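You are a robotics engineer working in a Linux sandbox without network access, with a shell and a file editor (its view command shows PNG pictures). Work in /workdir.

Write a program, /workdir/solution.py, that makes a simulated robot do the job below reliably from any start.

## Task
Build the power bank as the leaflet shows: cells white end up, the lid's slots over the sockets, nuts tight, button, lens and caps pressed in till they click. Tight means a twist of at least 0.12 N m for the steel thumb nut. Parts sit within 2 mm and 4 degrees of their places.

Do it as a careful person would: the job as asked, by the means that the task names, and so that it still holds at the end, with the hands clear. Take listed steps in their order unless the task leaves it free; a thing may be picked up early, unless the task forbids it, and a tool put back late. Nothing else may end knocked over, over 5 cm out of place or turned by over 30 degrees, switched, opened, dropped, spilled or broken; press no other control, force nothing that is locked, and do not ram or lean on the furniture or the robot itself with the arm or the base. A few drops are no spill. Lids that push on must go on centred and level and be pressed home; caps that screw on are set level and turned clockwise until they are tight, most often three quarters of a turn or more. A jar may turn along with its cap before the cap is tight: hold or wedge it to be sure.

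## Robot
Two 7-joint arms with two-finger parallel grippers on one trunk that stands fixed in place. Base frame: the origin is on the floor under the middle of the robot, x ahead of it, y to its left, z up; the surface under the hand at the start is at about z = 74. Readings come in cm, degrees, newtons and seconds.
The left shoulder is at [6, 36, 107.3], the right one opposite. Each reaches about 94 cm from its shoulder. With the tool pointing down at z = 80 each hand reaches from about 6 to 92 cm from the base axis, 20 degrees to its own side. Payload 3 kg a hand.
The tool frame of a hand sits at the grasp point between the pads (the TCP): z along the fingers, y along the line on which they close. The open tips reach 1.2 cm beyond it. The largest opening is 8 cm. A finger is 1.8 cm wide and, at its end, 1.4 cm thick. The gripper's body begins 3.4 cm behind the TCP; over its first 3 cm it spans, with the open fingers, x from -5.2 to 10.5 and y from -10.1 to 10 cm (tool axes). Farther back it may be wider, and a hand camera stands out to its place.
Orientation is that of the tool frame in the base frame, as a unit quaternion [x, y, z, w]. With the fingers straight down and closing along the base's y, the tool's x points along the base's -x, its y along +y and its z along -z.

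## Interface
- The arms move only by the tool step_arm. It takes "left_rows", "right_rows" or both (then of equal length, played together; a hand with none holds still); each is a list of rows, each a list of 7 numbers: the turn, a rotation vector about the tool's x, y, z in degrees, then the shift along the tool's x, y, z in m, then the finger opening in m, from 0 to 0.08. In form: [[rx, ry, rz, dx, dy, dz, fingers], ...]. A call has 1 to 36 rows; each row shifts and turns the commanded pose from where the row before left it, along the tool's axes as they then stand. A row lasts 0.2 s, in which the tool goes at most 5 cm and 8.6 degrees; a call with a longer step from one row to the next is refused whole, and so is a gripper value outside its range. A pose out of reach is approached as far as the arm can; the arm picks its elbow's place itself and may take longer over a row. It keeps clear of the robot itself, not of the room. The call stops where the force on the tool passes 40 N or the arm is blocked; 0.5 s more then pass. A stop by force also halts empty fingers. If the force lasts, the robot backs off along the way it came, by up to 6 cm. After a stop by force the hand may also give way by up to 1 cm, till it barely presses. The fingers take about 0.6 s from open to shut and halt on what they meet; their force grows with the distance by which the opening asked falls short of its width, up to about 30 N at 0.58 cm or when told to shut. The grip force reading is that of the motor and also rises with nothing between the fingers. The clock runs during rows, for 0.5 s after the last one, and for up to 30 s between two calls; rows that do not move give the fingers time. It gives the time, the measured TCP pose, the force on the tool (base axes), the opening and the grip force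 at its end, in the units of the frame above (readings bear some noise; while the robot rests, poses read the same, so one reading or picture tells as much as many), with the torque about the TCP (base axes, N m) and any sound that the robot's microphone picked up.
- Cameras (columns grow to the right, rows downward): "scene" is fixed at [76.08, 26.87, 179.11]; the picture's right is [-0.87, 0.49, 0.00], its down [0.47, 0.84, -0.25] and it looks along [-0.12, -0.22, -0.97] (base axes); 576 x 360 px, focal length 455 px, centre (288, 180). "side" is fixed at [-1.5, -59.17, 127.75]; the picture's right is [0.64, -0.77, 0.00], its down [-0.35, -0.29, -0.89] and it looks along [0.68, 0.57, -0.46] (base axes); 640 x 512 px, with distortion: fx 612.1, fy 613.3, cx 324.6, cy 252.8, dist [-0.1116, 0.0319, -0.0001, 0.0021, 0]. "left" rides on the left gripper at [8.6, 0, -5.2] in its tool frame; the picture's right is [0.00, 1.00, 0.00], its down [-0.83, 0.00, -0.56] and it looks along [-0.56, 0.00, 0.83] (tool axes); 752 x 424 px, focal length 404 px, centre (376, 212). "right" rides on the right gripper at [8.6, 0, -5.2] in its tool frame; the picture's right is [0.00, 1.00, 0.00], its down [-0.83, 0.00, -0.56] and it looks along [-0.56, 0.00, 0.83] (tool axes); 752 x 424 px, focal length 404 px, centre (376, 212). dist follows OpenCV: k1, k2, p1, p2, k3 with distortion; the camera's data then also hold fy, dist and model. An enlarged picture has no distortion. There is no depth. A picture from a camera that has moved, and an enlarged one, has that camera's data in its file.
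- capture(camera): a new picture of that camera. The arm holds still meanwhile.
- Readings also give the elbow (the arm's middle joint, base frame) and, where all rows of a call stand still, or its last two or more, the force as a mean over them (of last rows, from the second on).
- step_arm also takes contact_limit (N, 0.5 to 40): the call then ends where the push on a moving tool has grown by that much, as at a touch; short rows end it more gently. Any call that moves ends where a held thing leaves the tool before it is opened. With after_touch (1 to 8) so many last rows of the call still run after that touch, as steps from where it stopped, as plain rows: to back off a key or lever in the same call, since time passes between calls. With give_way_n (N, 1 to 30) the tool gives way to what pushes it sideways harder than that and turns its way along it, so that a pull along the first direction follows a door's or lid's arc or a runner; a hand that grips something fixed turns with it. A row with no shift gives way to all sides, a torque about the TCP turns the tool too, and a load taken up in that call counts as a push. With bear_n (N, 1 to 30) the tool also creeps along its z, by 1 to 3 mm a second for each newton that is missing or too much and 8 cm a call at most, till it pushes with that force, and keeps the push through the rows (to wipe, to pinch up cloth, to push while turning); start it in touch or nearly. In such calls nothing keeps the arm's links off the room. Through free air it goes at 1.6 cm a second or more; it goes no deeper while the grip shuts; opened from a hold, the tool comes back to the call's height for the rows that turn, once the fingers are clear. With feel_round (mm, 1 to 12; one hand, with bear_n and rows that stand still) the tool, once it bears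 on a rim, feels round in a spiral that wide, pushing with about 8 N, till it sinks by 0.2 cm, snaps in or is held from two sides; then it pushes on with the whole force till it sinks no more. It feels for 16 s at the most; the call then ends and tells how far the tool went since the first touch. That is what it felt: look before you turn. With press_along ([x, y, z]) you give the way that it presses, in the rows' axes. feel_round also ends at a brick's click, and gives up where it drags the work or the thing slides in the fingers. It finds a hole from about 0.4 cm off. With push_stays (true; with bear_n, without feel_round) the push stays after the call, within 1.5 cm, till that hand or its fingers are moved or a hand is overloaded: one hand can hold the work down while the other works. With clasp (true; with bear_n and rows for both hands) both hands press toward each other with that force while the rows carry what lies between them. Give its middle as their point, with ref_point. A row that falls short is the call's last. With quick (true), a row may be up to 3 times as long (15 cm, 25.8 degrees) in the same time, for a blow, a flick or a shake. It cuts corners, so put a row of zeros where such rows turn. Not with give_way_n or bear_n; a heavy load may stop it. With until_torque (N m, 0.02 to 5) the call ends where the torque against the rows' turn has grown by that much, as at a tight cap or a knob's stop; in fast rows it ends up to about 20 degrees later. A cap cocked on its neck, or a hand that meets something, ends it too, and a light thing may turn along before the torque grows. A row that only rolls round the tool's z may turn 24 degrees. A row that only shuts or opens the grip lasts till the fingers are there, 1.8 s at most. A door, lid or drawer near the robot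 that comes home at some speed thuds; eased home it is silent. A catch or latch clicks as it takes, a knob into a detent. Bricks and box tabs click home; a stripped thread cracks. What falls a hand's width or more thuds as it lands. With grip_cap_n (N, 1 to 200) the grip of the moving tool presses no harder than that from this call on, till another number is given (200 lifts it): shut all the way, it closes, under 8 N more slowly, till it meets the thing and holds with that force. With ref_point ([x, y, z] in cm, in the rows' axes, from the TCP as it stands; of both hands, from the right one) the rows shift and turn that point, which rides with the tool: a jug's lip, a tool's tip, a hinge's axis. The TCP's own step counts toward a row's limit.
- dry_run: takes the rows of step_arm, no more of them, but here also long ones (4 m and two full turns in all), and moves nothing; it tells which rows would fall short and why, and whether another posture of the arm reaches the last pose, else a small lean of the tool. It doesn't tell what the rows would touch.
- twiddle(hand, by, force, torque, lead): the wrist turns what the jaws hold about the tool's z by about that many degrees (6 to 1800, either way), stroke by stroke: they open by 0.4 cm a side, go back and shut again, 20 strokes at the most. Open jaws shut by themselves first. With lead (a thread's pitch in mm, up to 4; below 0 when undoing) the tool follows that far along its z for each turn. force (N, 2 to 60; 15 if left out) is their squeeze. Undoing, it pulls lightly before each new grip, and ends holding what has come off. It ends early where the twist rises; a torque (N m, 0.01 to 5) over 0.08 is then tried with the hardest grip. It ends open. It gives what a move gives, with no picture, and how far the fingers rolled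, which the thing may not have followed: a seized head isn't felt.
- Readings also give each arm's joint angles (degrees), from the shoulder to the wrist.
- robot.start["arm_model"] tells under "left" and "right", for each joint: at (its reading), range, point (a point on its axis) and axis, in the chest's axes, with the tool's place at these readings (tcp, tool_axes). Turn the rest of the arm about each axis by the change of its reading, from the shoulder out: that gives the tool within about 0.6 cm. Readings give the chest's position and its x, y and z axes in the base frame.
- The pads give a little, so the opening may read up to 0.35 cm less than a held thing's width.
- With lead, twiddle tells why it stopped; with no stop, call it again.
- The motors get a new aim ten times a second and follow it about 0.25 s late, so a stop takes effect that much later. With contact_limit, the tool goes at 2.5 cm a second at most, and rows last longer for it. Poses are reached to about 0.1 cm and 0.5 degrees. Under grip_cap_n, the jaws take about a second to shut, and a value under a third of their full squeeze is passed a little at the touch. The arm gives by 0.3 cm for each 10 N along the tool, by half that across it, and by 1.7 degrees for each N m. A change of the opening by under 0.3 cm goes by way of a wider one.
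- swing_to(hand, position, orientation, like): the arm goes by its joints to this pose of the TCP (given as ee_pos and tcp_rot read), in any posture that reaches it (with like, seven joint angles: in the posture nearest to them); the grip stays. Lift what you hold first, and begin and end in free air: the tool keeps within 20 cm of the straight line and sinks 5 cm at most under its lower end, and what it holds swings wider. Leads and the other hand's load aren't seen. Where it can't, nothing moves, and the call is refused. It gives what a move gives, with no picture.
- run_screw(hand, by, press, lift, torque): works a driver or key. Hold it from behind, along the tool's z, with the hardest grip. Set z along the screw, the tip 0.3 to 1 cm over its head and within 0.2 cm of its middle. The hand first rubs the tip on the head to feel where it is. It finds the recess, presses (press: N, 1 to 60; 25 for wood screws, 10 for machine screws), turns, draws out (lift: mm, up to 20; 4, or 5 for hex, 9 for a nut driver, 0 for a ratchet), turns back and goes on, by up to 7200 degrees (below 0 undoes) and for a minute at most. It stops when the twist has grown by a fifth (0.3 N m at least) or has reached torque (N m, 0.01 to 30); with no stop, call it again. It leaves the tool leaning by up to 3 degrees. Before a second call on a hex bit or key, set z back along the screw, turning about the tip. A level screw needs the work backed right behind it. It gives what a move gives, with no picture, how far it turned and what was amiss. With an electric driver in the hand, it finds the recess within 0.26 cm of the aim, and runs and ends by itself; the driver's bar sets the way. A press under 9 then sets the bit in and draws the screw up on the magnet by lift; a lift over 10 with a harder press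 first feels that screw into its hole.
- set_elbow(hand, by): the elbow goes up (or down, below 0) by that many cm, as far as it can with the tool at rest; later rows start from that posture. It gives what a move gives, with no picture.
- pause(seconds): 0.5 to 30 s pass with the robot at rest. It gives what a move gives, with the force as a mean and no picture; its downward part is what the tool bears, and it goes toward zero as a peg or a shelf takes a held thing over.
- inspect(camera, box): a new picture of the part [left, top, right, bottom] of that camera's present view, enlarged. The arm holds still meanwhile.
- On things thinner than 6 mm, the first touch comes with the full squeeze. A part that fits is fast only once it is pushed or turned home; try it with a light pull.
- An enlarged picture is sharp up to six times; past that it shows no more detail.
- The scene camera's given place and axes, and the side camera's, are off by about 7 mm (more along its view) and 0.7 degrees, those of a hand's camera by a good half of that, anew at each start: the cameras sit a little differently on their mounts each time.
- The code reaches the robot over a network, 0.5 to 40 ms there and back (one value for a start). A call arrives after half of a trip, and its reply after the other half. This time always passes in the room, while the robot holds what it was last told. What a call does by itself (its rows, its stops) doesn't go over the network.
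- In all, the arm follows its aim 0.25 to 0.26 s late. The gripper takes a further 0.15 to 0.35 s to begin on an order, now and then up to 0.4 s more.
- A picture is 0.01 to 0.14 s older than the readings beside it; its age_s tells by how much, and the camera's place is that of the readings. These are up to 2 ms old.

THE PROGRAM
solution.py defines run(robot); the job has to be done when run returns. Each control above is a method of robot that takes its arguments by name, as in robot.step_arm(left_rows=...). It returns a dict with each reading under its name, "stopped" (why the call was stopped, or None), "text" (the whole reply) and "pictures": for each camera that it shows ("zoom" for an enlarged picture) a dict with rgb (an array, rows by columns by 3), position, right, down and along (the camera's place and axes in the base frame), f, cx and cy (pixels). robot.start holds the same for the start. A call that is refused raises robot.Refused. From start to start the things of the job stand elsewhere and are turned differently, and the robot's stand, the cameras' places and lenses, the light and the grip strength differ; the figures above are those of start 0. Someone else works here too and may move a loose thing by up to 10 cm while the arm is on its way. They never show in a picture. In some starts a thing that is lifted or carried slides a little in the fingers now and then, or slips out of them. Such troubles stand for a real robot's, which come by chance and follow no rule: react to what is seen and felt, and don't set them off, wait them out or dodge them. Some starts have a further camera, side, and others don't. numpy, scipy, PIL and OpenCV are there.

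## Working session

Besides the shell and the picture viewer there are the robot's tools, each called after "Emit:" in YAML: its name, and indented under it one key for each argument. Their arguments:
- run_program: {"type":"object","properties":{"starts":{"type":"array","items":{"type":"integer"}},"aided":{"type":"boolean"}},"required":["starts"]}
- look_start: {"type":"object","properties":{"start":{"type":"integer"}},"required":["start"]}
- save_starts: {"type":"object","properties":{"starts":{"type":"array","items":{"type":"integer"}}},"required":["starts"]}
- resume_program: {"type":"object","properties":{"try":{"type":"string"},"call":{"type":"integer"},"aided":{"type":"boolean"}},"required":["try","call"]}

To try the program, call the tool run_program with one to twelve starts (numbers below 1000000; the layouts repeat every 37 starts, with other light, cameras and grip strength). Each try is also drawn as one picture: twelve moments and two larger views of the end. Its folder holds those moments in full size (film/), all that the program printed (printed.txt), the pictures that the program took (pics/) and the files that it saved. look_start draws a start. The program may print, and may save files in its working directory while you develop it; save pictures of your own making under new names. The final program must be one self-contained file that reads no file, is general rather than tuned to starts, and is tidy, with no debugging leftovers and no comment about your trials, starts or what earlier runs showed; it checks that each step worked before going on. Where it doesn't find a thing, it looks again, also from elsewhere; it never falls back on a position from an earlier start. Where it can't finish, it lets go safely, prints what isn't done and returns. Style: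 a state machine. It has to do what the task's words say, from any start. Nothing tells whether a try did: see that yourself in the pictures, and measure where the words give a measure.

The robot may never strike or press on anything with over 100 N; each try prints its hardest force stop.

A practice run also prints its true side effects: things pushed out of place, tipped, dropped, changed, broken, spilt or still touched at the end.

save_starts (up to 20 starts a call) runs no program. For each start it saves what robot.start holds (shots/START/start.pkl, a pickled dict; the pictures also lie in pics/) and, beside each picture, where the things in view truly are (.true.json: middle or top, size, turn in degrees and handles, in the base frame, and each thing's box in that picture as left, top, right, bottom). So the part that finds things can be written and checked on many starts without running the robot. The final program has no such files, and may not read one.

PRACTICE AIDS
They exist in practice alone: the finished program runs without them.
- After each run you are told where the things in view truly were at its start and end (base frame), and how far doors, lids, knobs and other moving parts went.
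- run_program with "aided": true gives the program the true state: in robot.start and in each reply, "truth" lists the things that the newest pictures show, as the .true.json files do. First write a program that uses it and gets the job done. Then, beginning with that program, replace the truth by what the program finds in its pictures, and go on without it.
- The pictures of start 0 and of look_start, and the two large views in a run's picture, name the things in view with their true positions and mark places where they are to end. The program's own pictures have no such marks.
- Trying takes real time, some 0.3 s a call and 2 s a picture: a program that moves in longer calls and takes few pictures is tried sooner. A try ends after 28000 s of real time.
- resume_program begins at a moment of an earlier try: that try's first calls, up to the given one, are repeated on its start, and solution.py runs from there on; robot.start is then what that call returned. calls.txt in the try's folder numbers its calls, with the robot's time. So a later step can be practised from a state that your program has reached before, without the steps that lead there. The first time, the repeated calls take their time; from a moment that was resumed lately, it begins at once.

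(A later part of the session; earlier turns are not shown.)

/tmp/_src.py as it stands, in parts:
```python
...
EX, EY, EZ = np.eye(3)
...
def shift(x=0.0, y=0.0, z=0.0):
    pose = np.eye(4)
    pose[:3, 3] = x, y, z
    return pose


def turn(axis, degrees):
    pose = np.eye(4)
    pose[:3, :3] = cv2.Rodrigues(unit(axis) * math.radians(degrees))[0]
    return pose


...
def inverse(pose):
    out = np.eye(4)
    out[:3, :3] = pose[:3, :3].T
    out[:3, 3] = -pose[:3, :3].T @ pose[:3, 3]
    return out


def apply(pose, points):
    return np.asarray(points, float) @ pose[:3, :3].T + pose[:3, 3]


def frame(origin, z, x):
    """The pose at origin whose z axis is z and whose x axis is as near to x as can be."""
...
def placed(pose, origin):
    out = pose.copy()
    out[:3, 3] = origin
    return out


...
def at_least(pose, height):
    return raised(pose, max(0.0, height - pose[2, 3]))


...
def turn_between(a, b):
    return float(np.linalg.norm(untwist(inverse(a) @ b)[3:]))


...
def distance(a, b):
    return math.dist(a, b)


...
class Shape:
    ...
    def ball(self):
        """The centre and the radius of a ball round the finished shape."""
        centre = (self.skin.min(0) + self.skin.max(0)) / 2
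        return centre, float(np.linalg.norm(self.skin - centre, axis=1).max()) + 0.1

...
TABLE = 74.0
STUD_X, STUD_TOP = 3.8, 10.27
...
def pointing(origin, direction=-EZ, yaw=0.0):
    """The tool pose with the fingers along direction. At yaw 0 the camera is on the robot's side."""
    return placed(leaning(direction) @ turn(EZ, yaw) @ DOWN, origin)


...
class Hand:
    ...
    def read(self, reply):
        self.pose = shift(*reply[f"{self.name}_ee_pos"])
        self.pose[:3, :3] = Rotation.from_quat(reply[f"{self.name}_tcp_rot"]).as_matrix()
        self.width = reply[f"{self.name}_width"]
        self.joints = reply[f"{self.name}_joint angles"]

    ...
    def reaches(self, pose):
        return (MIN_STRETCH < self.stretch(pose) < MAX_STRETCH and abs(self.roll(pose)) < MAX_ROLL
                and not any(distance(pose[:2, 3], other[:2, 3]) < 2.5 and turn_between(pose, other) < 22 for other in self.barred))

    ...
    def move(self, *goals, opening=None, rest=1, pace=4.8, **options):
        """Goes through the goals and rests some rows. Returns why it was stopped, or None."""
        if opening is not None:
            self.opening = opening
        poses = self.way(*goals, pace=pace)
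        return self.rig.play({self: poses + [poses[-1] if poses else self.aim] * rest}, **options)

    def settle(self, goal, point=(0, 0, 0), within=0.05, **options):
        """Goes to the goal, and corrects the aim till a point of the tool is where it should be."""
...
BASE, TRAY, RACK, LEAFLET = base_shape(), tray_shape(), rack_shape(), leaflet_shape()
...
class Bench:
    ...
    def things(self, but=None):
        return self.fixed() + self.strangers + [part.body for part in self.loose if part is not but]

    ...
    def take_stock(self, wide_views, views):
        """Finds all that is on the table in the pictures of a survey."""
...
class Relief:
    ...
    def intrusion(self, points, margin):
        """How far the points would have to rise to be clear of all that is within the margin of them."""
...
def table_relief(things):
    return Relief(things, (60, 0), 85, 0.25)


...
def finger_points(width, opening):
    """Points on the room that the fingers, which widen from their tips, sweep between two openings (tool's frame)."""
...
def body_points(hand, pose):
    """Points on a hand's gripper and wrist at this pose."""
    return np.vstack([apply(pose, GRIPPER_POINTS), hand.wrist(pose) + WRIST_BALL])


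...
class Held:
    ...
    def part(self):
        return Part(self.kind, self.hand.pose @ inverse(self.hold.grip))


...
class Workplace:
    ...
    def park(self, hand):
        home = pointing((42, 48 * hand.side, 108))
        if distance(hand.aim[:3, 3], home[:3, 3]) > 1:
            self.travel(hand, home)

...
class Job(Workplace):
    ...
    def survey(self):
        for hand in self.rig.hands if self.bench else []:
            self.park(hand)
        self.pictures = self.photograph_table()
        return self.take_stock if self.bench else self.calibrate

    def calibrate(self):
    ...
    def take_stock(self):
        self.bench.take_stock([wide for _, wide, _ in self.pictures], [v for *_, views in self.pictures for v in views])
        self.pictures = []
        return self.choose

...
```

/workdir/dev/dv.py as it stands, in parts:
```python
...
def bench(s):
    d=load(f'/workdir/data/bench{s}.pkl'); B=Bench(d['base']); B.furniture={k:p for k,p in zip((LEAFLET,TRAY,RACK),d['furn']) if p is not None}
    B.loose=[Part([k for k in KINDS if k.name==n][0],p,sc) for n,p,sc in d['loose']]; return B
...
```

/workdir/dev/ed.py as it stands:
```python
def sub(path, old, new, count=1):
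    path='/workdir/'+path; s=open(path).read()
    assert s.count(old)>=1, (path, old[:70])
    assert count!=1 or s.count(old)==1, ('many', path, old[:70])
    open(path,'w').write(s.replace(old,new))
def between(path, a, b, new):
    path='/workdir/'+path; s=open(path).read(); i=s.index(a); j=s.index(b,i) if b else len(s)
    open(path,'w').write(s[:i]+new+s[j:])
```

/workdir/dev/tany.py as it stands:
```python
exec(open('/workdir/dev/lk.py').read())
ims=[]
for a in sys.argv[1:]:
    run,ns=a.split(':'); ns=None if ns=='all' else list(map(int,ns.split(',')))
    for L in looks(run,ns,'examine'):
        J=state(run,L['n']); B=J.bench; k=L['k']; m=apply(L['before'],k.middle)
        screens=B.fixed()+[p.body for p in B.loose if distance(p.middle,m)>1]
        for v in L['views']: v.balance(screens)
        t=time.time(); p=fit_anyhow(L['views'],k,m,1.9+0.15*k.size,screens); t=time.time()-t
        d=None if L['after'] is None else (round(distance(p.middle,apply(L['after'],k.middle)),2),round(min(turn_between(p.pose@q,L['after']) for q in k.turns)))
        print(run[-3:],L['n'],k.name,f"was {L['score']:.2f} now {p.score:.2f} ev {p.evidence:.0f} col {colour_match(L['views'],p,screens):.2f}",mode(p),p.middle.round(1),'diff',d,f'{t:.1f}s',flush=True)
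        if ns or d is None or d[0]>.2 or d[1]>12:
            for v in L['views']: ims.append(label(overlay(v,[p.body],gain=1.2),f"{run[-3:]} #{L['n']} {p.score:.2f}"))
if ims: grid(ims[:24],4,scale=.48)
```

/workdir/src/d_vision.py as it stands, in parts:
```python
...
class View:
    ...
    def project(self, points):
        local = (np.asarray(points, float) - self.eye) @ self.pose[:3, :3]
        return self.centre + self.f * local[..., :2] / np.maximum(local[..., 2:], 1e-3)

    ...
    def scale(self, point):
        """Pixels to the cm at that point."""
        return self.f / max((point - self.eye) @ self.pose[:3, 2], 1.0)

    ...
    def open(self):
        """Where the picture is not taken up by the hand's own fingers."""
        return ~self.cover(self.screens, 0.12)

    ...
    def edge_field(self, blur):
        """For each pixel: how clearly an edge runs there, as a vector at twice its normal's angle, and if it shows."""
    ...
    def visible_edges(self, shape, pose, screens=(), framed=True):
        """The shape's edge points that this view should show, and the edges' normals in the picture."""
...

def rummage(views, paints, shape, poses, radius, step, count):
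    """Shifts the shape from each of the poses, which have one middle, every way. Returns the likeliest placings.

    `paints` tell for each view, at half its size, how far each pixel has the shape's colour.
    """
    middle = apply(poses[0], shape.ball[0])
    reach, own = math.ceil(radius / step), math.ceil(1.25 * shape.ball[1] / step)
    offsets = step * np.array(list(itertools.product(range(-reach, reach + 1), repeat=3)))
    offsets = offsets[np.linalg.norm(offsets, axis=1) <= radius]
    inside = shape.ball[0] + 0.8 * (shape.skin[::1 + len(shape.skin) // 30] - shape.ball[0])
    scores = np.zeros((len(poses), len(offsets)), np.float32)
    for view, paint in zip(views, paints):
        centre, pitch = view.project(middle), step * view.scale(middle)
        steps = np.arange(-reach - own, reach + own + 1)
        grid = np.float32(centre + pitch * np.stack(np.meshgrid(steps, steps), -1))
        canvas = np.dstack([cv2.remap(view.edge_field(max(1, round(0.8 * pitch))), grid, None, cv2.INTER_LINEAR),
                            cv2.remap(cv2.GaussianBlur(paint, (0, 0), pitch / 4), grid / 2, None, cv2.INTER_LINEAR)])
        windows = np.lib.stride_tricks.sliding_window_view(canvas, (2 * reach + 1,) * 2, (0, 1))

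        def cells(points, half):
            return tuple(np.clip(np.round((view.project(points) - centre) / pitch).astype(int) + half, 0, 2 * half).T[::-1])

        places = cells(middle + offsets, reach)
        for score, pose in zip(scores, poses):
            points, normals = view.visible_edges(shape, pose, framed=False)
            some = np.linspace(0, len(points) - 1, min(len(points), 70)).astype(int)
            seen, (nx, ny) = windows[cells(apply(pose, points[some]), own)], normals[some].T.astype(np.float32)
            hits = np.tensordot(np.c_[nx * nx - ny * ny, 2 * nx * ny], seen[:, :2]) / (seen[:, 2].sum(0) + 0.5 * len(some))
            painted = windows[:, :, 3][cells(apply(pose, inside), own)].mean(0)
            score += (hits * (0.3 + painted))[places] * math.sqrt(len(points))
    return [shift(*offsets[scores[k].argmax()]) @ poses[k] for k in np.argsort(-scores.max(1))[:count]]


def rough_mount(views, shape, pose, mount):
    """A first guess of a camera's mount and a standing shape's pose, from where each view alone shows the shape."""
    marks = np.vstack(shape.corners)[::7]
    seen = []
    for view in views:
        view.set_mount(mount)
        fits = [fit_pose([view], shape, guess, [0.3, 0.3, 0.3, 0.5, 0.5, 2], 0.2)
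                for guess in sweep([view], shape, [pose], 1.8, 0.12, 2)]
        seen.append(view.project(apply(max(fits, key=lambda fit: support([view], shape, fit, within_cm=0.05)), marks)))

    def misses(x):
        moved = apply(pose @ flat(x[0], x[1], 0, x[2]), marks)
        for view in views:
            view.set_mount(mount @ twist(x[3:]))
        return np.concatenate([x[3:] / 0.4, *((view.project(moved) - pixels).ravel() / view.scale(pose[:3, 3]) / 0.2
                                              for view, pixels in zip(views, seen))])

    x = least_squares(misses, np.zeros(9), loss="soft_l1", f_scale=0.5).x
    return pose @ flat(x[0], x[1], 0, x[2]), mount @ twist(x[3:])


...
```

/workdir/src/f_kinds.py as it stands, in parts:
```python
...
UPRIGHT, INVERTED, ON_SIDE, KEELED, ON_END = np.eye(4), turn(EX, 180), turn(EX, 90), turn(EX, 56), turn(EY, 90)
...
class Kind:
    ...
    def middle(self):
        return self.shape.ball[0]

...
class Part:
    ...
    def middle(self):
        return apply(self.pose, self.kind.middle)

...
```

```bash
cd /workdir; cat > /tmp/e4.py <<'EOF'
import sys; sys.path.insert(0,'dev')
from ed import *
K='src/f_kinds.py'
between(K,'''    @cached_property
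    def mistakes''','    def yaws','''    @cached_property
    def mistakes(self):
        """The turns that change it, though they leave its outline much the same."""
        skin, found = self.shape.skin, [UPRIGHT]
        pivot = shift(*self.middle[:2], skin[:, 2].mean())
        for rotation in [] if self.small else Rotation.create_group("O").as_matrix():
            turned = pivot @ frame((0, 0, 0), rotation[:, 2], rotation[:, 0]) @ inverse(pivot)
            alike = np.abs(np.ptp(apply(turned, skin), axis=0) - np.ptp(skin, axis=0)).max() < 0.3
            if alike and all(turn_between(known @ t, turned) > 1 for known in found for t in self.turns):
                found.append(turned)
        return found[1:]

    @cached_property
    def attitudes(self):
        """Turns spread over all the ways in which its outline can be turned, finest for the heading of a slender part."""
        extent = np.ptp(self.shape.skin, axis=0)
        step, spin_step, first = (7.5, 30, ON_END if extent.argmax() == 0 else UPRIGHT) if self.size > 3 * np.median(extent) \\
            else (15, 15, UPRIGHT) if self.small else (11.25, 12, UPRIGHT)
        return [turn(EZ, heading) @ turn(EY, pitch) @ turn(EZ, spin) @ first for pitch in np.arange(0, 181 if self.small else 91, step)
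                for heading in np.linspace(0, 360, max(1, round(360 / step * math.sin(math.radians(pitch)))), endpoint=False)
                for spin in range(0, min(self.symmetry, 180), spin_step)]

''')
EOF
python3 /tmp/e4.py;  export OMP_NUM_THREADS=1; (python3 dev/tany.py 040_start253:174,446,92,102,506,148,135 039_start246:100,90 039_start247:101,78,396,456,462,126 > /tmp/a1.txt; cp v/a.png v/c.png) & python3 dev/tany.py 040_start254:510,521 040_start250:485 040_start256:542 040_start255:101,78 040_start257:89,95,368 > /tmp/a2.txt; wait; cat /tmp/a1.txt /tmp/a2.txt | cut -c1-130
```

```text
253 92 contact bar was 0.97 now 0.97 ev 375 col 0.78 +z [79.6 -2.4 74.4] diff (0.01, 1) 5.0s
253 102 contact bar was 0.97 now 0.97 ev 420 col 0.87 +z~24 [ 59.4 -48.5  75.6] diff (0.0, 0) 3.8s
253 135 button was 0.98 now 0.99 ev 166 col 0.90 -z [ 42.5 -22.8  74.6] diff (0.02, 0) 1.1s
253 148 nut was 0.73 now 0.77 ev 132 col 0.81 -x~14 [ 54.5 -37.7  74.8] diff (0.05, 2) 1.4s
253 174 contact bar was 0.99 now 0.79 ev 182 col 0.98 +z [52.9 -3.5 74.5] diff (0.11, 1) 3.7s
253 446 contact bar was 0.97 now 0.54 ev 64 col 0.97 -z~19 [52.6 -4.5 75. ] diff (0.6, 161) 3.3s
253 506 contact bar was 1.00 now 1.00 ev 430 col 0.97 +z [46.8  2.1 74.4] diff (0.01, 0) 3.9s
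246 90 contact bar was 0.98 now 0.64 ev 162 col 0.35 +z~35 [ 92.1 -39.7  74.6] diff (0.16, 35) 4.0s
246 100 contact bar was 0.96 now 0.97 ev 419 col 0.96 +z [ 49.4 -38.   74.4] diff (0.01, 0) 3.3s
247 78 contact bar was 0.99 now 0.98 ev 426 col 0.88 +z [ 60.7 -55.2  74.4] diff (0.0, 0) 3.1s
247 101 contact bar was 0.93 now 0.58 ev 108 col 0.69 +y~31 [52.5 -6.7 73.1] diff (1.39, 121) 3.7s
247 126 nut was 0.00 now 0.42 ev -14 col 0.93 +z~27 [ 95.5 -48.7  75.3] diff None 1.2s
247 396 cap was 0.00 now 0.50 ev 11 col 0.85 +z~5 [ 80.9 -26.1  75.2] diff None 5.7s
247 456 cap was 0.00 now 0.79 ev 101 col 0.97 +y~34 [ 81.5 -27.1  74.4] diff None 5.1s
247 462 cap was 0.00 now 0.35 ev 11 col 0.54 +z~40 [49.4  4.3 76. ] diff None 5.7s
254 510 charging board was 0.00 now 0.72 ev 193 col 0.83 +x~18 [ 76.8 -24.7  78.1] diff None 4.6s
254 521 charging board was 0.00 now 0.35 ev -80 col 0.00 +y~21 [92.6 47.8 79.8] diff None 6.2s
250 485 charging board was 0.78 now 0.88 ev 320 col 0.50 +y~20 [ 83.1 -14.9  75.1] diff (0.26, 90) 6.8s
256 542 lid was 0.82 now 0.99 ev 441 col 0.57 +z~15 [ 73.6 -21.8  75.5] diff (0.0, 180) 4.7s
255 78 contact bar was 0.98 now 0.74 ev 206 col 0.56 -y~34 [ 72.1 -50.2  72.9] diff (2.46, 61) 3.7s
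255 101 contact bar was 0.78 now 0.75 ev 245 col 0.96 +z [ 41.3 -26.1  74.5] diff (0.01, 0) 4.2s
257 89 contact bar was 0.84 now 0.93 ev 377 col 0.85 +z [ 44.8 -27.7  74.4] diff (0.01, 1) 3.7s
257 95 contact bar was 1.00 now 1.00 ev 430 col 0.84 +z~11 [ 57.3 -14.3  75.3] diff (0.0, 0) 3.7s
257 368 cell was 0.99 now 1.00 ev 232 col 0.52 -x [70.8  9.5 74.9] diff (0.03, 1) 2.2s
```

```bash
cd /workdir; cat > /tmp/e5.py <<'EOF'
import sys; sys.path.insert(0,'dev')
from ed import *
V='src/d_vision.py'
between(V,'def rummage(','def rough_mount(','''def rummage(views, paints, shape, poses, radius, step, count):
    """Shifts the shape every way from each of the poses, which share their middle. Returns the likeliest placings.

    `paints` tell for each view, at half its size, how far each pixel has the shape's colour.
    """
    middle, corners = apply(poses[0], shape.ball[0]), np.vstack(shape.corners)
    reach, own = math.ceil(radius / step), math.ceil(1.25 * shape.ball[1] / step)
    offsets = step * np.array(list(itertools.product(range(-reach, reach + 1), repeat=3)))
    offsets = offsets[np.linalg.norm(offsets, axis=1) <= radius]
    steps = np.arange(-reach - own, reach + own + 1)

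    def rater(view, paint):
        centre, pitch = view.project(middle), step * view.scale(middle)
        grid = np.float32(centre + pitch * np.stack(np.meshgrid(steps, steps), -1))
        paint = cv2.remap(cv2.GaussianBlur(paint, (0, 0), pitch / 5), grid / 2, None, cv2.INTER_LINEAR)
        edges = cv2.remap(view.edge_field(max(1, round(0.8 * pitch))), grid, None, cv2.INTER_LINEAR)
        windows = np.lib.stride_tricks.sliding_window_view(edges, (2 * reach + 1,) * 2, (0, 1))

        def cells(points, half):
            return np.clip(np.round((view.project(points) - centre) / pitch) + half, 0, 2 * half).astype(np.int32)

        def rate(pose):
            points, normals = view.visible_edges(shape, pose, framed=False)
            some = np.linspace(0, len(points) - 1, min(len(points), 70)).astype(int)
            seen, (nx, ny) = windows[tuple(cells(apply(pose, points[some]), own).T[::-1])], normals[some].T.astype(np.float32)
            hits = np.tensordot(np.c_[nx * nx - ny * ny, 2 * nx * ny], seen[:, :2]) / (seen[:, 2].sum(0) + 0.5 * len(some))
            outline = cv2.fillConvexPoly(np.zeros((2 * own + 1,) * 2, np.float32), cv2.convexHull(cells(apply(pose, corners), own)), 1)
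            painted = cv2.matchTemplate(0.1 + paint, outline, cv2.TM_CCORR) ** 2 / outline.sum()
            return (hits * painted)[rows, columns]

        columns, rows = cells(middle + offsets, reach).T
        return rate

    raters, found = list(map(rater, views, paints)), []
    for pose in poses:
        scores = sum(rate(pose) for rate in raters) * (offsets[:, 2] + apply(pose, corners)[:, 2].min() > TABLE - 2 * step)
        found.append((scores.max(), shift(*offsets[scores.argmax()]) @ pose))
    return [pose for _, pose in sorted(found, key=lambda pair: -pair[0])[:count]]


''')
EOF
python3 /tmp/e5.py;  export OMP_NUM_THREADS=1; (python3 dev/tany.py 040_start253:174,446,92,102,506,148,135 039_start246:100,90 039_start247:101,78,396,456,462,126 > /tmp/a1.txt; cp v/a.png v/c.png) & python3 dev/tany.py 040_start254:510,521 040_start250:485 040_start256:542 040_start255:101,78 040_start257:89,95,368 > /tmp/a2.txt; wait; cat /tmp/a1.txt /tmp/a2.txt | cut -c1-130
```

```text
253 92 contact bar was 0.97 now 0.97 ev 375 col 0.78 +z [79.6 -2.4 74.4] diff (0.01, 1) 6.5s
253 102 contact bar was 0.97 now 0.97 ev 420 col 0.88 +z~24 [ 59.4 -48.5  75.6] diff (0.0, 0) 5.5s
253 135 button was 0.98 now 0.99 ev 166 col 0.90 -z [ 42.5 -22.8  74.6] diff (0.02, 0) 1.2s
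253 148 nut was 0.73 now 0.77 ev 132 col 0.81 -x~14 [ 54.5 -37.7  74.8] diff (0.05, 2) 1.7s
253 174 contact bar was 0.99 now 0.90 ev 301 col 0.98 +z [52.8 -3.6 74.5] diff (0.12, 1) 6.4s
253 446 contact bar was 0.97 now 0.54 ev 66 col 0.97 -z~19 [52.6 -4.5 75. ] diff (0.6, 161) 5.2s
253 506 contact bar was 1.00 now 1.00 ev 430 col 0.97 +z [46.8  2.1 74.4] diff (0.01, 0) 5.4s
246 90 contact bar was 0.98 now 0.98 ev 415 col 0.73 +z [ 92.1 -39.7  74.4] diff (0.0, 0) 5.7s
246 100 contact bar was 0.96 now 0.97 ev 421 col 0.96 +z [ 49.4 -38.   74.4] diff (0.01, 0) 5.4s
247 78 contact bar was 0.99 now 0.98 ev 426 col 0.88 +z [ 60.7 -55.2  74.4] diff (0.0, 0) 5.5s
247 101 contact bar was 0.93 now 0.92 ev 372 col 0.84 +z [52.7 -6.3 74.4] diff (0.02, 2) 5.8s
247 126 nut was 0.00 now 0.42 ev -14 col 0.93 +z~27 [ 95.5 -48.7  75.3] diff None 1.0s
247 396 cap was 0.00 now 0.52 ev 16 col 0.80 +z~16 [ 80.8 -26.1  75.1] diff None 6.1s
247 456 cap was 0.00 now 0.79 ev 101 col 0.97 +y~32 [ 81.5 -27.   74.4] diff None 5.5s
247 462 cap was 0.00 now 0.45 ev 20 col 0.53 +z~35 [49.4  4.3 76. ] diff None 5.5s
254 510 charging board was 0.00 now 0.73 ev 194 col 0.83 +x~18 [ 76.8 -24.7  78.1] diff None 7.1s
254 521 charging board was 0.00 now 0.32 ev -106 col 0.24 +y~28 [92.  46.6 76.8] diff None 8.8s
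250 485 charging board was 0.78 now 0.88 ev 320 col 0.50 +y~20 [ 83.1 -14.9  75.1] diff (0.26, 90) 9.1s
256 542 lid was 0.82 now 0.99 ev 441 col 0.62 +z~15 [ 73.6 -21.8  75.5] diff (0.0, 180) 7.9s
255 78 contact bar was 0.98 now 0.98 ev 420 col 0.81 +z~10 [ 71.3 -50.4  75.2] diff (0.0, 0) 5.2s
255 101 contact bar was 0.78 now 0.76 ev 246 col 0.96 +z [ 41.3 -26.1  74.5] diff (0.01, 0) 5.9s
257 89 contact bar was 0.84 now 0.93 ev 377 col 0.86 +z [ 44.8 -27.7  74.4] diff (0.01, 1) 5.7s
257 95 contact bar was 1.00 now 1.00 ev 430 col 0.84 +z~11 [ 57.3 -14.3  75.3] diff (0.0, 0) 5.7s
257 368 cell was 0.99 now 1.00 ev 232 col 0.52 -x [70.8  9.5 74.9] diff (0.03, 1) 2.8s
```

```bash
cd /workdir; export OMP_NUM_THREADS=1; cat > /tmp/t4.py <<'EOF'
exec(open('/workdir/dev/dv.py').read())
r=[]
for s in range(185,222):
    B=bench(s); r.append((round(min(distance(p.middle[:2],B.base[:2,3]) for p in B.loose if p.skin[:,2].max()>78),1),s,B.base[:2,3].round(),round(B.furniture[LEAFLET][0,3]-B.base[0,3])))
print(sorted(r,key=lambda t:-t[0])[:6])
EOF
python3 /tmp/t4.py
cat > dev/x_body.py <<'EOF'
def run(robot):
    J=Job(robot); J.survey(); J.calibrate(); J.take_stock()
    h=J.rig.right; J.park(J.rig.left); h.opening=0.0
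    others=[t for t in J.bench.things() if t[0] is not BASE]; rel=table_relief(others); full=table_relief(J.bench.things())
    start=int(os.getcwd().split('start')[-1]); ys=YS[start]
    for y in ys:
        for x in XS[abs(y)<3]:
            stud=apply(J.datum,(STUD_X*(1 if x<0 else -1),0,STUD_TOP))
            R=pointing((0,0,0),-EZ,90)
            if (R[:3,0]@(apply(J.datum,(0,0,0))-stud))*(x if x else 1)<0: stud=apply(J.datum,(-STUD_X*(1 if x<0 else -1),0,STUD_TOP))
            def at(depth): return placed(R,stud-R[:3,:3]@np.array([x,y,-depth]))
            deep=max([d for d in np.arange(3,9.01,.25) if rel.intrusion(body_points(h,at(d)),.5)<-.2 and full.intrusion(apply(at(d),finger_points(0.,0.)),.3)<-.3] or [0])
            if not deep or not h.reaches(at(3)): print(x,y,'skip'); continue
            if distance(h.aim[:2,3],at(0)[:2,3])>2.5: h.move(at_least(h.aim,TABLE+12.5),at_least(at(1),TABLE+12.5),rest=0)
            h.settle(at(2.6),within=.1)
            s=h.move(at(deep),pace=.25,contact_limit=3)
            p=apply(inverse(h.pose),stud); print(x,y,'hit' if s else 'free',p.round(2),flush=True)
            h.move(at(2.6),pace=2,rest=0)
import os
XS=[(-5,-4,-3.2,-2.5,-1.8,-1,0,1,1.8,2.5,3.2,4,5.5),(-5.5,-4.6,-3.8,-3,-2.3,2.3,3,3.8,5,6,7,8,9,10,10.8)]
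YS={}
EOF
```

```text
[(17.4, 212, array([69., -5.]), 16), (16.8, 190, array([ 79., -10.]), 16), (16.7, 205, array([ 74., -10.]), 18), (15.8, 203, array([69.,  5.]), 17), (15.4, 201, array([69.,  5.]), 16), (14.5, 208, array([ 69., -15.]), 17)]
```

```bash
cd /workdir; wc -l src/*.py dev/*.py; grep -n "fit_near" -r src dev | head -20; cat src/a_geometry.py src/b_shapes.py
```

```text
   107 src/a_geometry.py
   156 src/b_shapes.py
   134 src/c_models.py
   321 src/d_vision.py
   210 src/e_robot.py
   203 src/f_kinds.py
   248 src/g_finding.py
    94 src/h_room.py
   365 src/i_plan.py
   170 src/j_looking.py
   398 src/k_job.py
    13 dev/cases.py
   138 dev/dbg.py
   103 dev/dv.py
    18 dev/e1.py
     8 dev/e10.py
    19 dev/e11.py
    12 dev/e12.py
    18 dev/e13.py
    12 dev/e14.py
    17 dev/e15.py
     8 dev/e16.py
    11 dev/e17.py
    44 dev/e18.py
     9 dev/e19.py
    25 dev/e2.py
    41 dev/e20.py
    27 dev/e21.py
    15 dev/e22.py
    18 dev/e23.py
    14 dev/e24.py
    23 dev/e25.py
    23 dev/e3.py
    17 dev/e4.py
    22 dev/e5.py
    46 dev/e6.py
    16 dev/e7.py
    32 dev/e8.py
    23 dev/e9.py
     8 dev/ed.py
    12 dev/grid.py
    42 dev/lib0.py
    32 dev/lk.py
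    10 dev/mkb.py
    62 dev/mock.py
    14 dev/mont.py
     1 dev/o.py
    15 dev/old.py
    14 dev/t1.py
     9 dev/t10.py
     3 dev/t11.py
    17 dev/t12.py
     8 dev/t13.py
    36 dev/t2.py
    19 dev/t20.py
    17 dev/t21.py
    19 dev/t3.py
    51 dev/t4.py
    15 dev/t5.py
    35 dev/t6.py
    12 dev/t7.py
     6 dev/t8.py
    39 dev/t9.py
    14 dev/tany.py
    11 dev/tclose.py
    21 dev/tfind.py
    27 dev/tplan.py
    16 dev/trest.py
    21 dev/x_body.py
    77 dev/xl.py
  3861 total
src/g_finding.py:247:                        yield self.rated(near, fit_near(near, kind, point, 0.45 * kind.size + 0.2, levels, self.things(),
src/k_job.py:85:            fits = [fit_near(views, kind, suspect.middle, 0.7 + 0.1 * size + suspect.leeway, levels, screens,
dev/tfind.py:18:        f=max([fit_near(c['views'],q,p.middle,.7,B.levels(m,.45*k.size+.2),B.things(but=p),.05 if k.small else .15,True,p.pose) for q in lookalikes(k)],key=lambda f:f.score); f.sure=True
dev/mock.py:47:def fit_near(views,kind,point,radius,levels,screens,step,thorough,hunch=None): return Part(kind,hunch,.9 if kind is M.job.bench.suspect().kind else .5,10)
dev/tclose.py:9:        fs=[fit_near(c['views'],q,m,.7,B.levels(m,.45*k.size+.2),scr,.05 if k.small else .15,True) for q in([NUT,LENS] if k in(NUT,LENS) else [k])]
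import heapq
import itertools
import math
import re
from collections import Counter
from contextlib import suppress
from dataclasses import dataclass, replace
from functools import cache, cached_property, lru_cache, partial

import cv2
import numpy as np
from scipy.optimize import least_squares
from scipy.spatial import ConvexHull
from scipy.spatial.transform import Rotation

cv2.setNumThreads(1)

# ----------------------------------------------------------------------------------------------
# Geometry. Lengths are in cm, angles in degrees, poses are 4 x 4 matrices.
# ----------------------------------------------------------------------------------------------

EX, EY, EZ = np.eye(3)


def unit(v):
    return np.asarray(v, float) / max(math.hypot(*v), 1e-12)


def shift(x=0.0, y=0.0, z=0.0):
    pose = np.eye(4)
    pose[:3, 3] = x, y, z
    return pose


def turn(axis, degrees):
    pose = np.eye(4)
    pose[:3, :3] = cv2.Rodrigues(unit(axis) * math.radians(degrees))[0]
    return pose


def twist(six):
    """The pose made of a shift (three numbers) and a rotation vector (three more)."""
    pose = shift(*six[:3])
    pose[:3, :3] = cv2.Rodrigues(np.radians(np.asarray(six[3:], float)))[0]
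    return pose


def untwist(pose):
    return np.r_[pose[:3, 3], Rotation.from_matrix(pose[:3, :3]).as_rotvec(degrees=True)]


def inverse(pose):
    out = np.eye(4)
    out[:3, :3] = pose[:3, :3].T
    out[:3, 3] = -pose[:3, :3].T @ pose[:3, 3]
    return out


def apply(pose, points):
    return np.asarray(points, float) @ pose[:3, :3].T + pose[:3, 3]


def frame(origin, z, x):
    """The pose at origin whose z axis is z and whose x axis is as near to x as can be."""
    z = unit(z)
    x = unit(np.asarray(x, float) - z * np.dot(x, z))
    pose = shift(*origin)
    pose[:3, :3] = np.array([x, np.cross(z, x), z]).T
    return pose


def placed(pose, origin):
    out = pose.copy()
    out[:3, 3] = origin
    return out


def raised(pose, by):
    return shift(0, 0, by) @ pose


def at_least(pose, height):
    return raised(pose, max(0.0, height - pose[2, 3]))


def flat(x, y, z, yaw):
    return shift(x, y, z) @ turn(EZ, yaw)


def yaw_of(pose):
    return math.degrees(math.atan2(pose[1, 0], pose[0, 0]))


def angle_between(a, b):
    return math.degrees(math.acos(max(-1.0, min(unit(a) @ unit(b), 1.0))))


def turn_between(a, b):
    return float(np.linalg.norm(untwist(inverse(a) @ b)[3:]))


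def wrap(degrees, period=360.0):
    return (degrees + period / 2) % period - period / 2


def distance(a, b):
    return math.dist(a, b)


# ----------------------------------------------------------------------------------------------
# Shapes: the edges that show in a picture, and convex solids that hide what lies behind them
# ----------------------------------------------------------------------------------------------

class Shape:
    def __init__(self, spacing=0.25, outline_only=False):
        self.spacing = spacing
        self.outline_only = outline_only    # for a dark thing with soft edges
        self.points = np.zeros((0, 3))
        self.tangents = np.zeros((0, 3))
        self.solids = []        # (normals, offsets): inside is normals @ p <= offsets
        self.barrels = []       # (x, y, z0, z1, r0, r1): their outline depends on the view
        self.corners = []       # the corner points of each solid
        self.skin = np.zeros((0, 3))

    def line(self, a, b):
        a, b = np.array(a, float), np.array(b, float)
        n = max(2, round(distance(a, b) / self.spacing))
        self.points = np.vstack([self.points, a + np.outer((np.arange(n) + 0.5) / n, b - a)])
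        self.tangents = np.vstack([self.tangents, np.tile(unit(b - a), (n, 1))])
        return self

    def circle(self, x, y, z, r):
        n = max(14, round(2 * math.pi * r / self.spacing))
        a = 2 * math.pi * (np.arange(n) + 0.5) / n
        self.points = np.vstack([self.points, np.c_[x + r * np.cos(a), y + r * np.sin(a), np.full(n, z)]])
        self.tangents = np.vstack([self.tangents, np.c_[-np.sin(a), np.cos(a), np.zeros(n)]])
        return self

    def rectangle(self, x, y, z, length, width, corner=0.0):
        a, b = length / 2, width / 2
        for s in (-1, 1):
            self.line((x - a + corner, y + s * b, z), (x + a - corner, y + s * b, z))
            self.line((x + s * a, y - b + corner, z), (x + s * a, y + b - corner, z))
        return self

    def block(self, x, y, z0, z1, length, width):
        """A box that hides things but has no edges to look for."""
        low, high = np.array([x - length / 2, y - width / 2, z0]), np.array([x + length / 2, y + width / 2, z1])
        self.solids.append((np.vstack([np.eye(3), -np.eye(3)]), np.r_[high, -low]))
        self.corners.append(np.array(list(itertools.product(*zip(low, high)))))
        axes = [np.linspace(a, b, 2 + int((b - a) / 0.5)) for a, b in zip(low, high)]
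        grid = np.stack(np.meshgrid(*axes), -1).reshape(-1, 3)
        self.skin = np.vstack([self.skin, grid[((grid == low) | (grid == high)).any(1)]])
        return self

    def box(self, x, y, z0, z1, length, width, corner=0.0, foot=True):
        self.rectangle(x, y, z1, length, width, corner)
        if foot:
            self.rectangle(x, y, z0, length, width, corner)
        if not corner and z1 - z0 > 0.25:
            for a in (-length / 2, length / 2):
                for b in (-width / 2, width / 2):
                    self.line((x + a, y + b, z0), (x + a, y + b, z1))
        return self.block(x, y, z0, z1, length, width)

    def barrel(self, x, y, z0, z1, r0, r1=None, rims=(True, True)):
        r1 = r0 if r1 is None else r1
        for z, r, shows in zip((z0, z1), (r0, r1), rims):
            if shows:
                self.circle(x, y, z, r)
        self.barrels.append((x, y, z0, z1, r0, r1))
        a = np.arange(20) * math.pi / 10
        slope = (r0 - r1) / (z1 - z0)
        sides = np.c_[np.cos(a), np.sin(a), np.full(20, slope)] / math.hypot(1, slope)
        offsets = sides @ [x, y, z0] + 0.987 * r0 / math.hypot(1, slope)
        self.solids.append((np.vstack([sides, EZ, -EZ]), np.r_[offsets, z1, -z0]))
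        self.corners.append(np.vstack([np.c_[x + r * np.cos(a), y + r * np.sin(a), np.full(20, z)]
                                       for z, r in ((z0, r0), (z1, r1))]))
        for t in np.linspace(0, 1, 2 + int((z1 - z0) / 0.5)):
            r = r0 + t * (r1 - r0)
            ring = np.c_[x + r * np.cos(a[::2]), y + r * np.sin(a[::2]), np.full(10, z0 + t * (z1 - z0))]
            self.skin = np.vstack([self.skin, ring])
        return self

    def hull(self, corners):
        """A convex solid with no edges to look for."""
        planes = np.unique(ConvexHull(corners).equations.round(6), axis=0)
        self.solids.append((planes[:, :3], -planes[:, 3]))
        return self

    def moved(self, pose):
        """The same shape, which must have no barrels, in another frame."""
        self.points, self.skin = apply(pose, self.points), apply(pose, self.skin)
        self.tangents = self.tangents @ pose[:3, :3].T
        self.corners = [apply(pose, corners) for corners in self.corners]
        self.solids = [(normals @ pose[:3, :3].T, offsets + normals @ pose[:3, :3].T @ pose[:3, 3])
                       for normals, offsets in self.solids]
        return self

    @cached_property
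    def ball(self):
        """The centre and the radius of a ball round the finished shape."""
        centre = (self.skin.min(0) + self.skin.max(0)) / 2
        return centre, float(np.linalg.norm(self.skin - centre, axis=1).max()) + 0.1

    def edges(self, eye):
        """Points and tangents of all edges and outlines, for an eye at this place in the shape's frame."""
        points, tangents = [self.points], [self.tangents]
        for x, y, z0, z1, r0, r1 in self.barrels:
            away = math.hypot(eye[0] - x, eye[1] - y)
            reach = r0 + (r1 - r0) * (eye[2] - z0) / (z1 - z0)
            if away <= abs(reach) * 1.05:
                continue
            n = max(2, round((z1 - z0) / self.spacing))
            for s in (-1, 1):
                a = math.atan2(eye[1] - y, eye[0] - x) + s * math.acos(reach / away)
                low = np.array([x + r0 * math.cos(a), y + r0 * math.sin(a), z0])
                high = np.array([x + r1 * math.cos(a), y + r1 * math.sin(a), z1])
                points.append(low + np.outer((np.arange(n) + 0.5) / n, high - low))
                tangents.append(np.tile(unit(high - low), (n, 1)))
        return np.vstack(points), np.vstack(tangents)

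    def visible(self, points, tangents, eye):
        """Which of these edge points the eye can make out."""
        seen = ~self.hides(points, eye)
        if self.outline_only:
            aside = np.cross(tangents, points - eye)
            aside *= 0.03 / np.maximum(np.linalg.norm(aside, axis=1, keepdims=True), 1e-9)
            seen &= ~(self.hides(2 * (points + aside) - eye, eye) & self.hides(2 * (points - aside) - eye, eye))
        return seen

    def hides(self, points, eye, grow=-0.012):
        """Which of the points lie behind or inside this shape, seen from the eye."""
        hidden = np.zeros(len(points), bool)
        for normals, offsets in self.solids:
            levels = normals @ points.T
            rate = (normals @ eye)[:, None] - levels
            at = (offsets[:, None] + grow - levels) / np.where(np.abs(rate) < 1e-9, 1e-9, rate)
            enter = np.where(rate <= -1e-9, at, 0.0).max(0)
            leave = np.where(rate > -1e-9, at, 1.0).min(0)
            hidden |= np.maximum(enter, 0.0) < np.minimum(leave, 1.0)
        return hidden

    def holds_any(self, points, grow):
        """Whether one of the points lies inside this shape, grown by so much."""
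        return any((normals @ points.T < offsets[:, None] + grow).all(0).any() for normals, offsets in self.solids)


def in_sight(points, eye, things, grow=0.04):
    """Which of the points the eye sees past these things, each a (shape, pose)."""
    shown = np.ones(len(points), bool)
    if len(points):
        middle = points.mean(0)
        sight, girth = middle - eye, np.linalg.norm(points - middle, axis=1).max()
        for shape, pose in things:
            centre = apply(pose, shape.ball[0]) - eye
            nearest = sight * max(0.0, min(centre @ sight / (sight @ sight), 1.0))
            if shown.any() and distance(centre, nearest) < shape.ball[1] + girth:
                back = inverse(pose)
                shown[shown] = ~shape.hides(apply(back, points[shown]), apply(back, eye), grow)
    return shown
```

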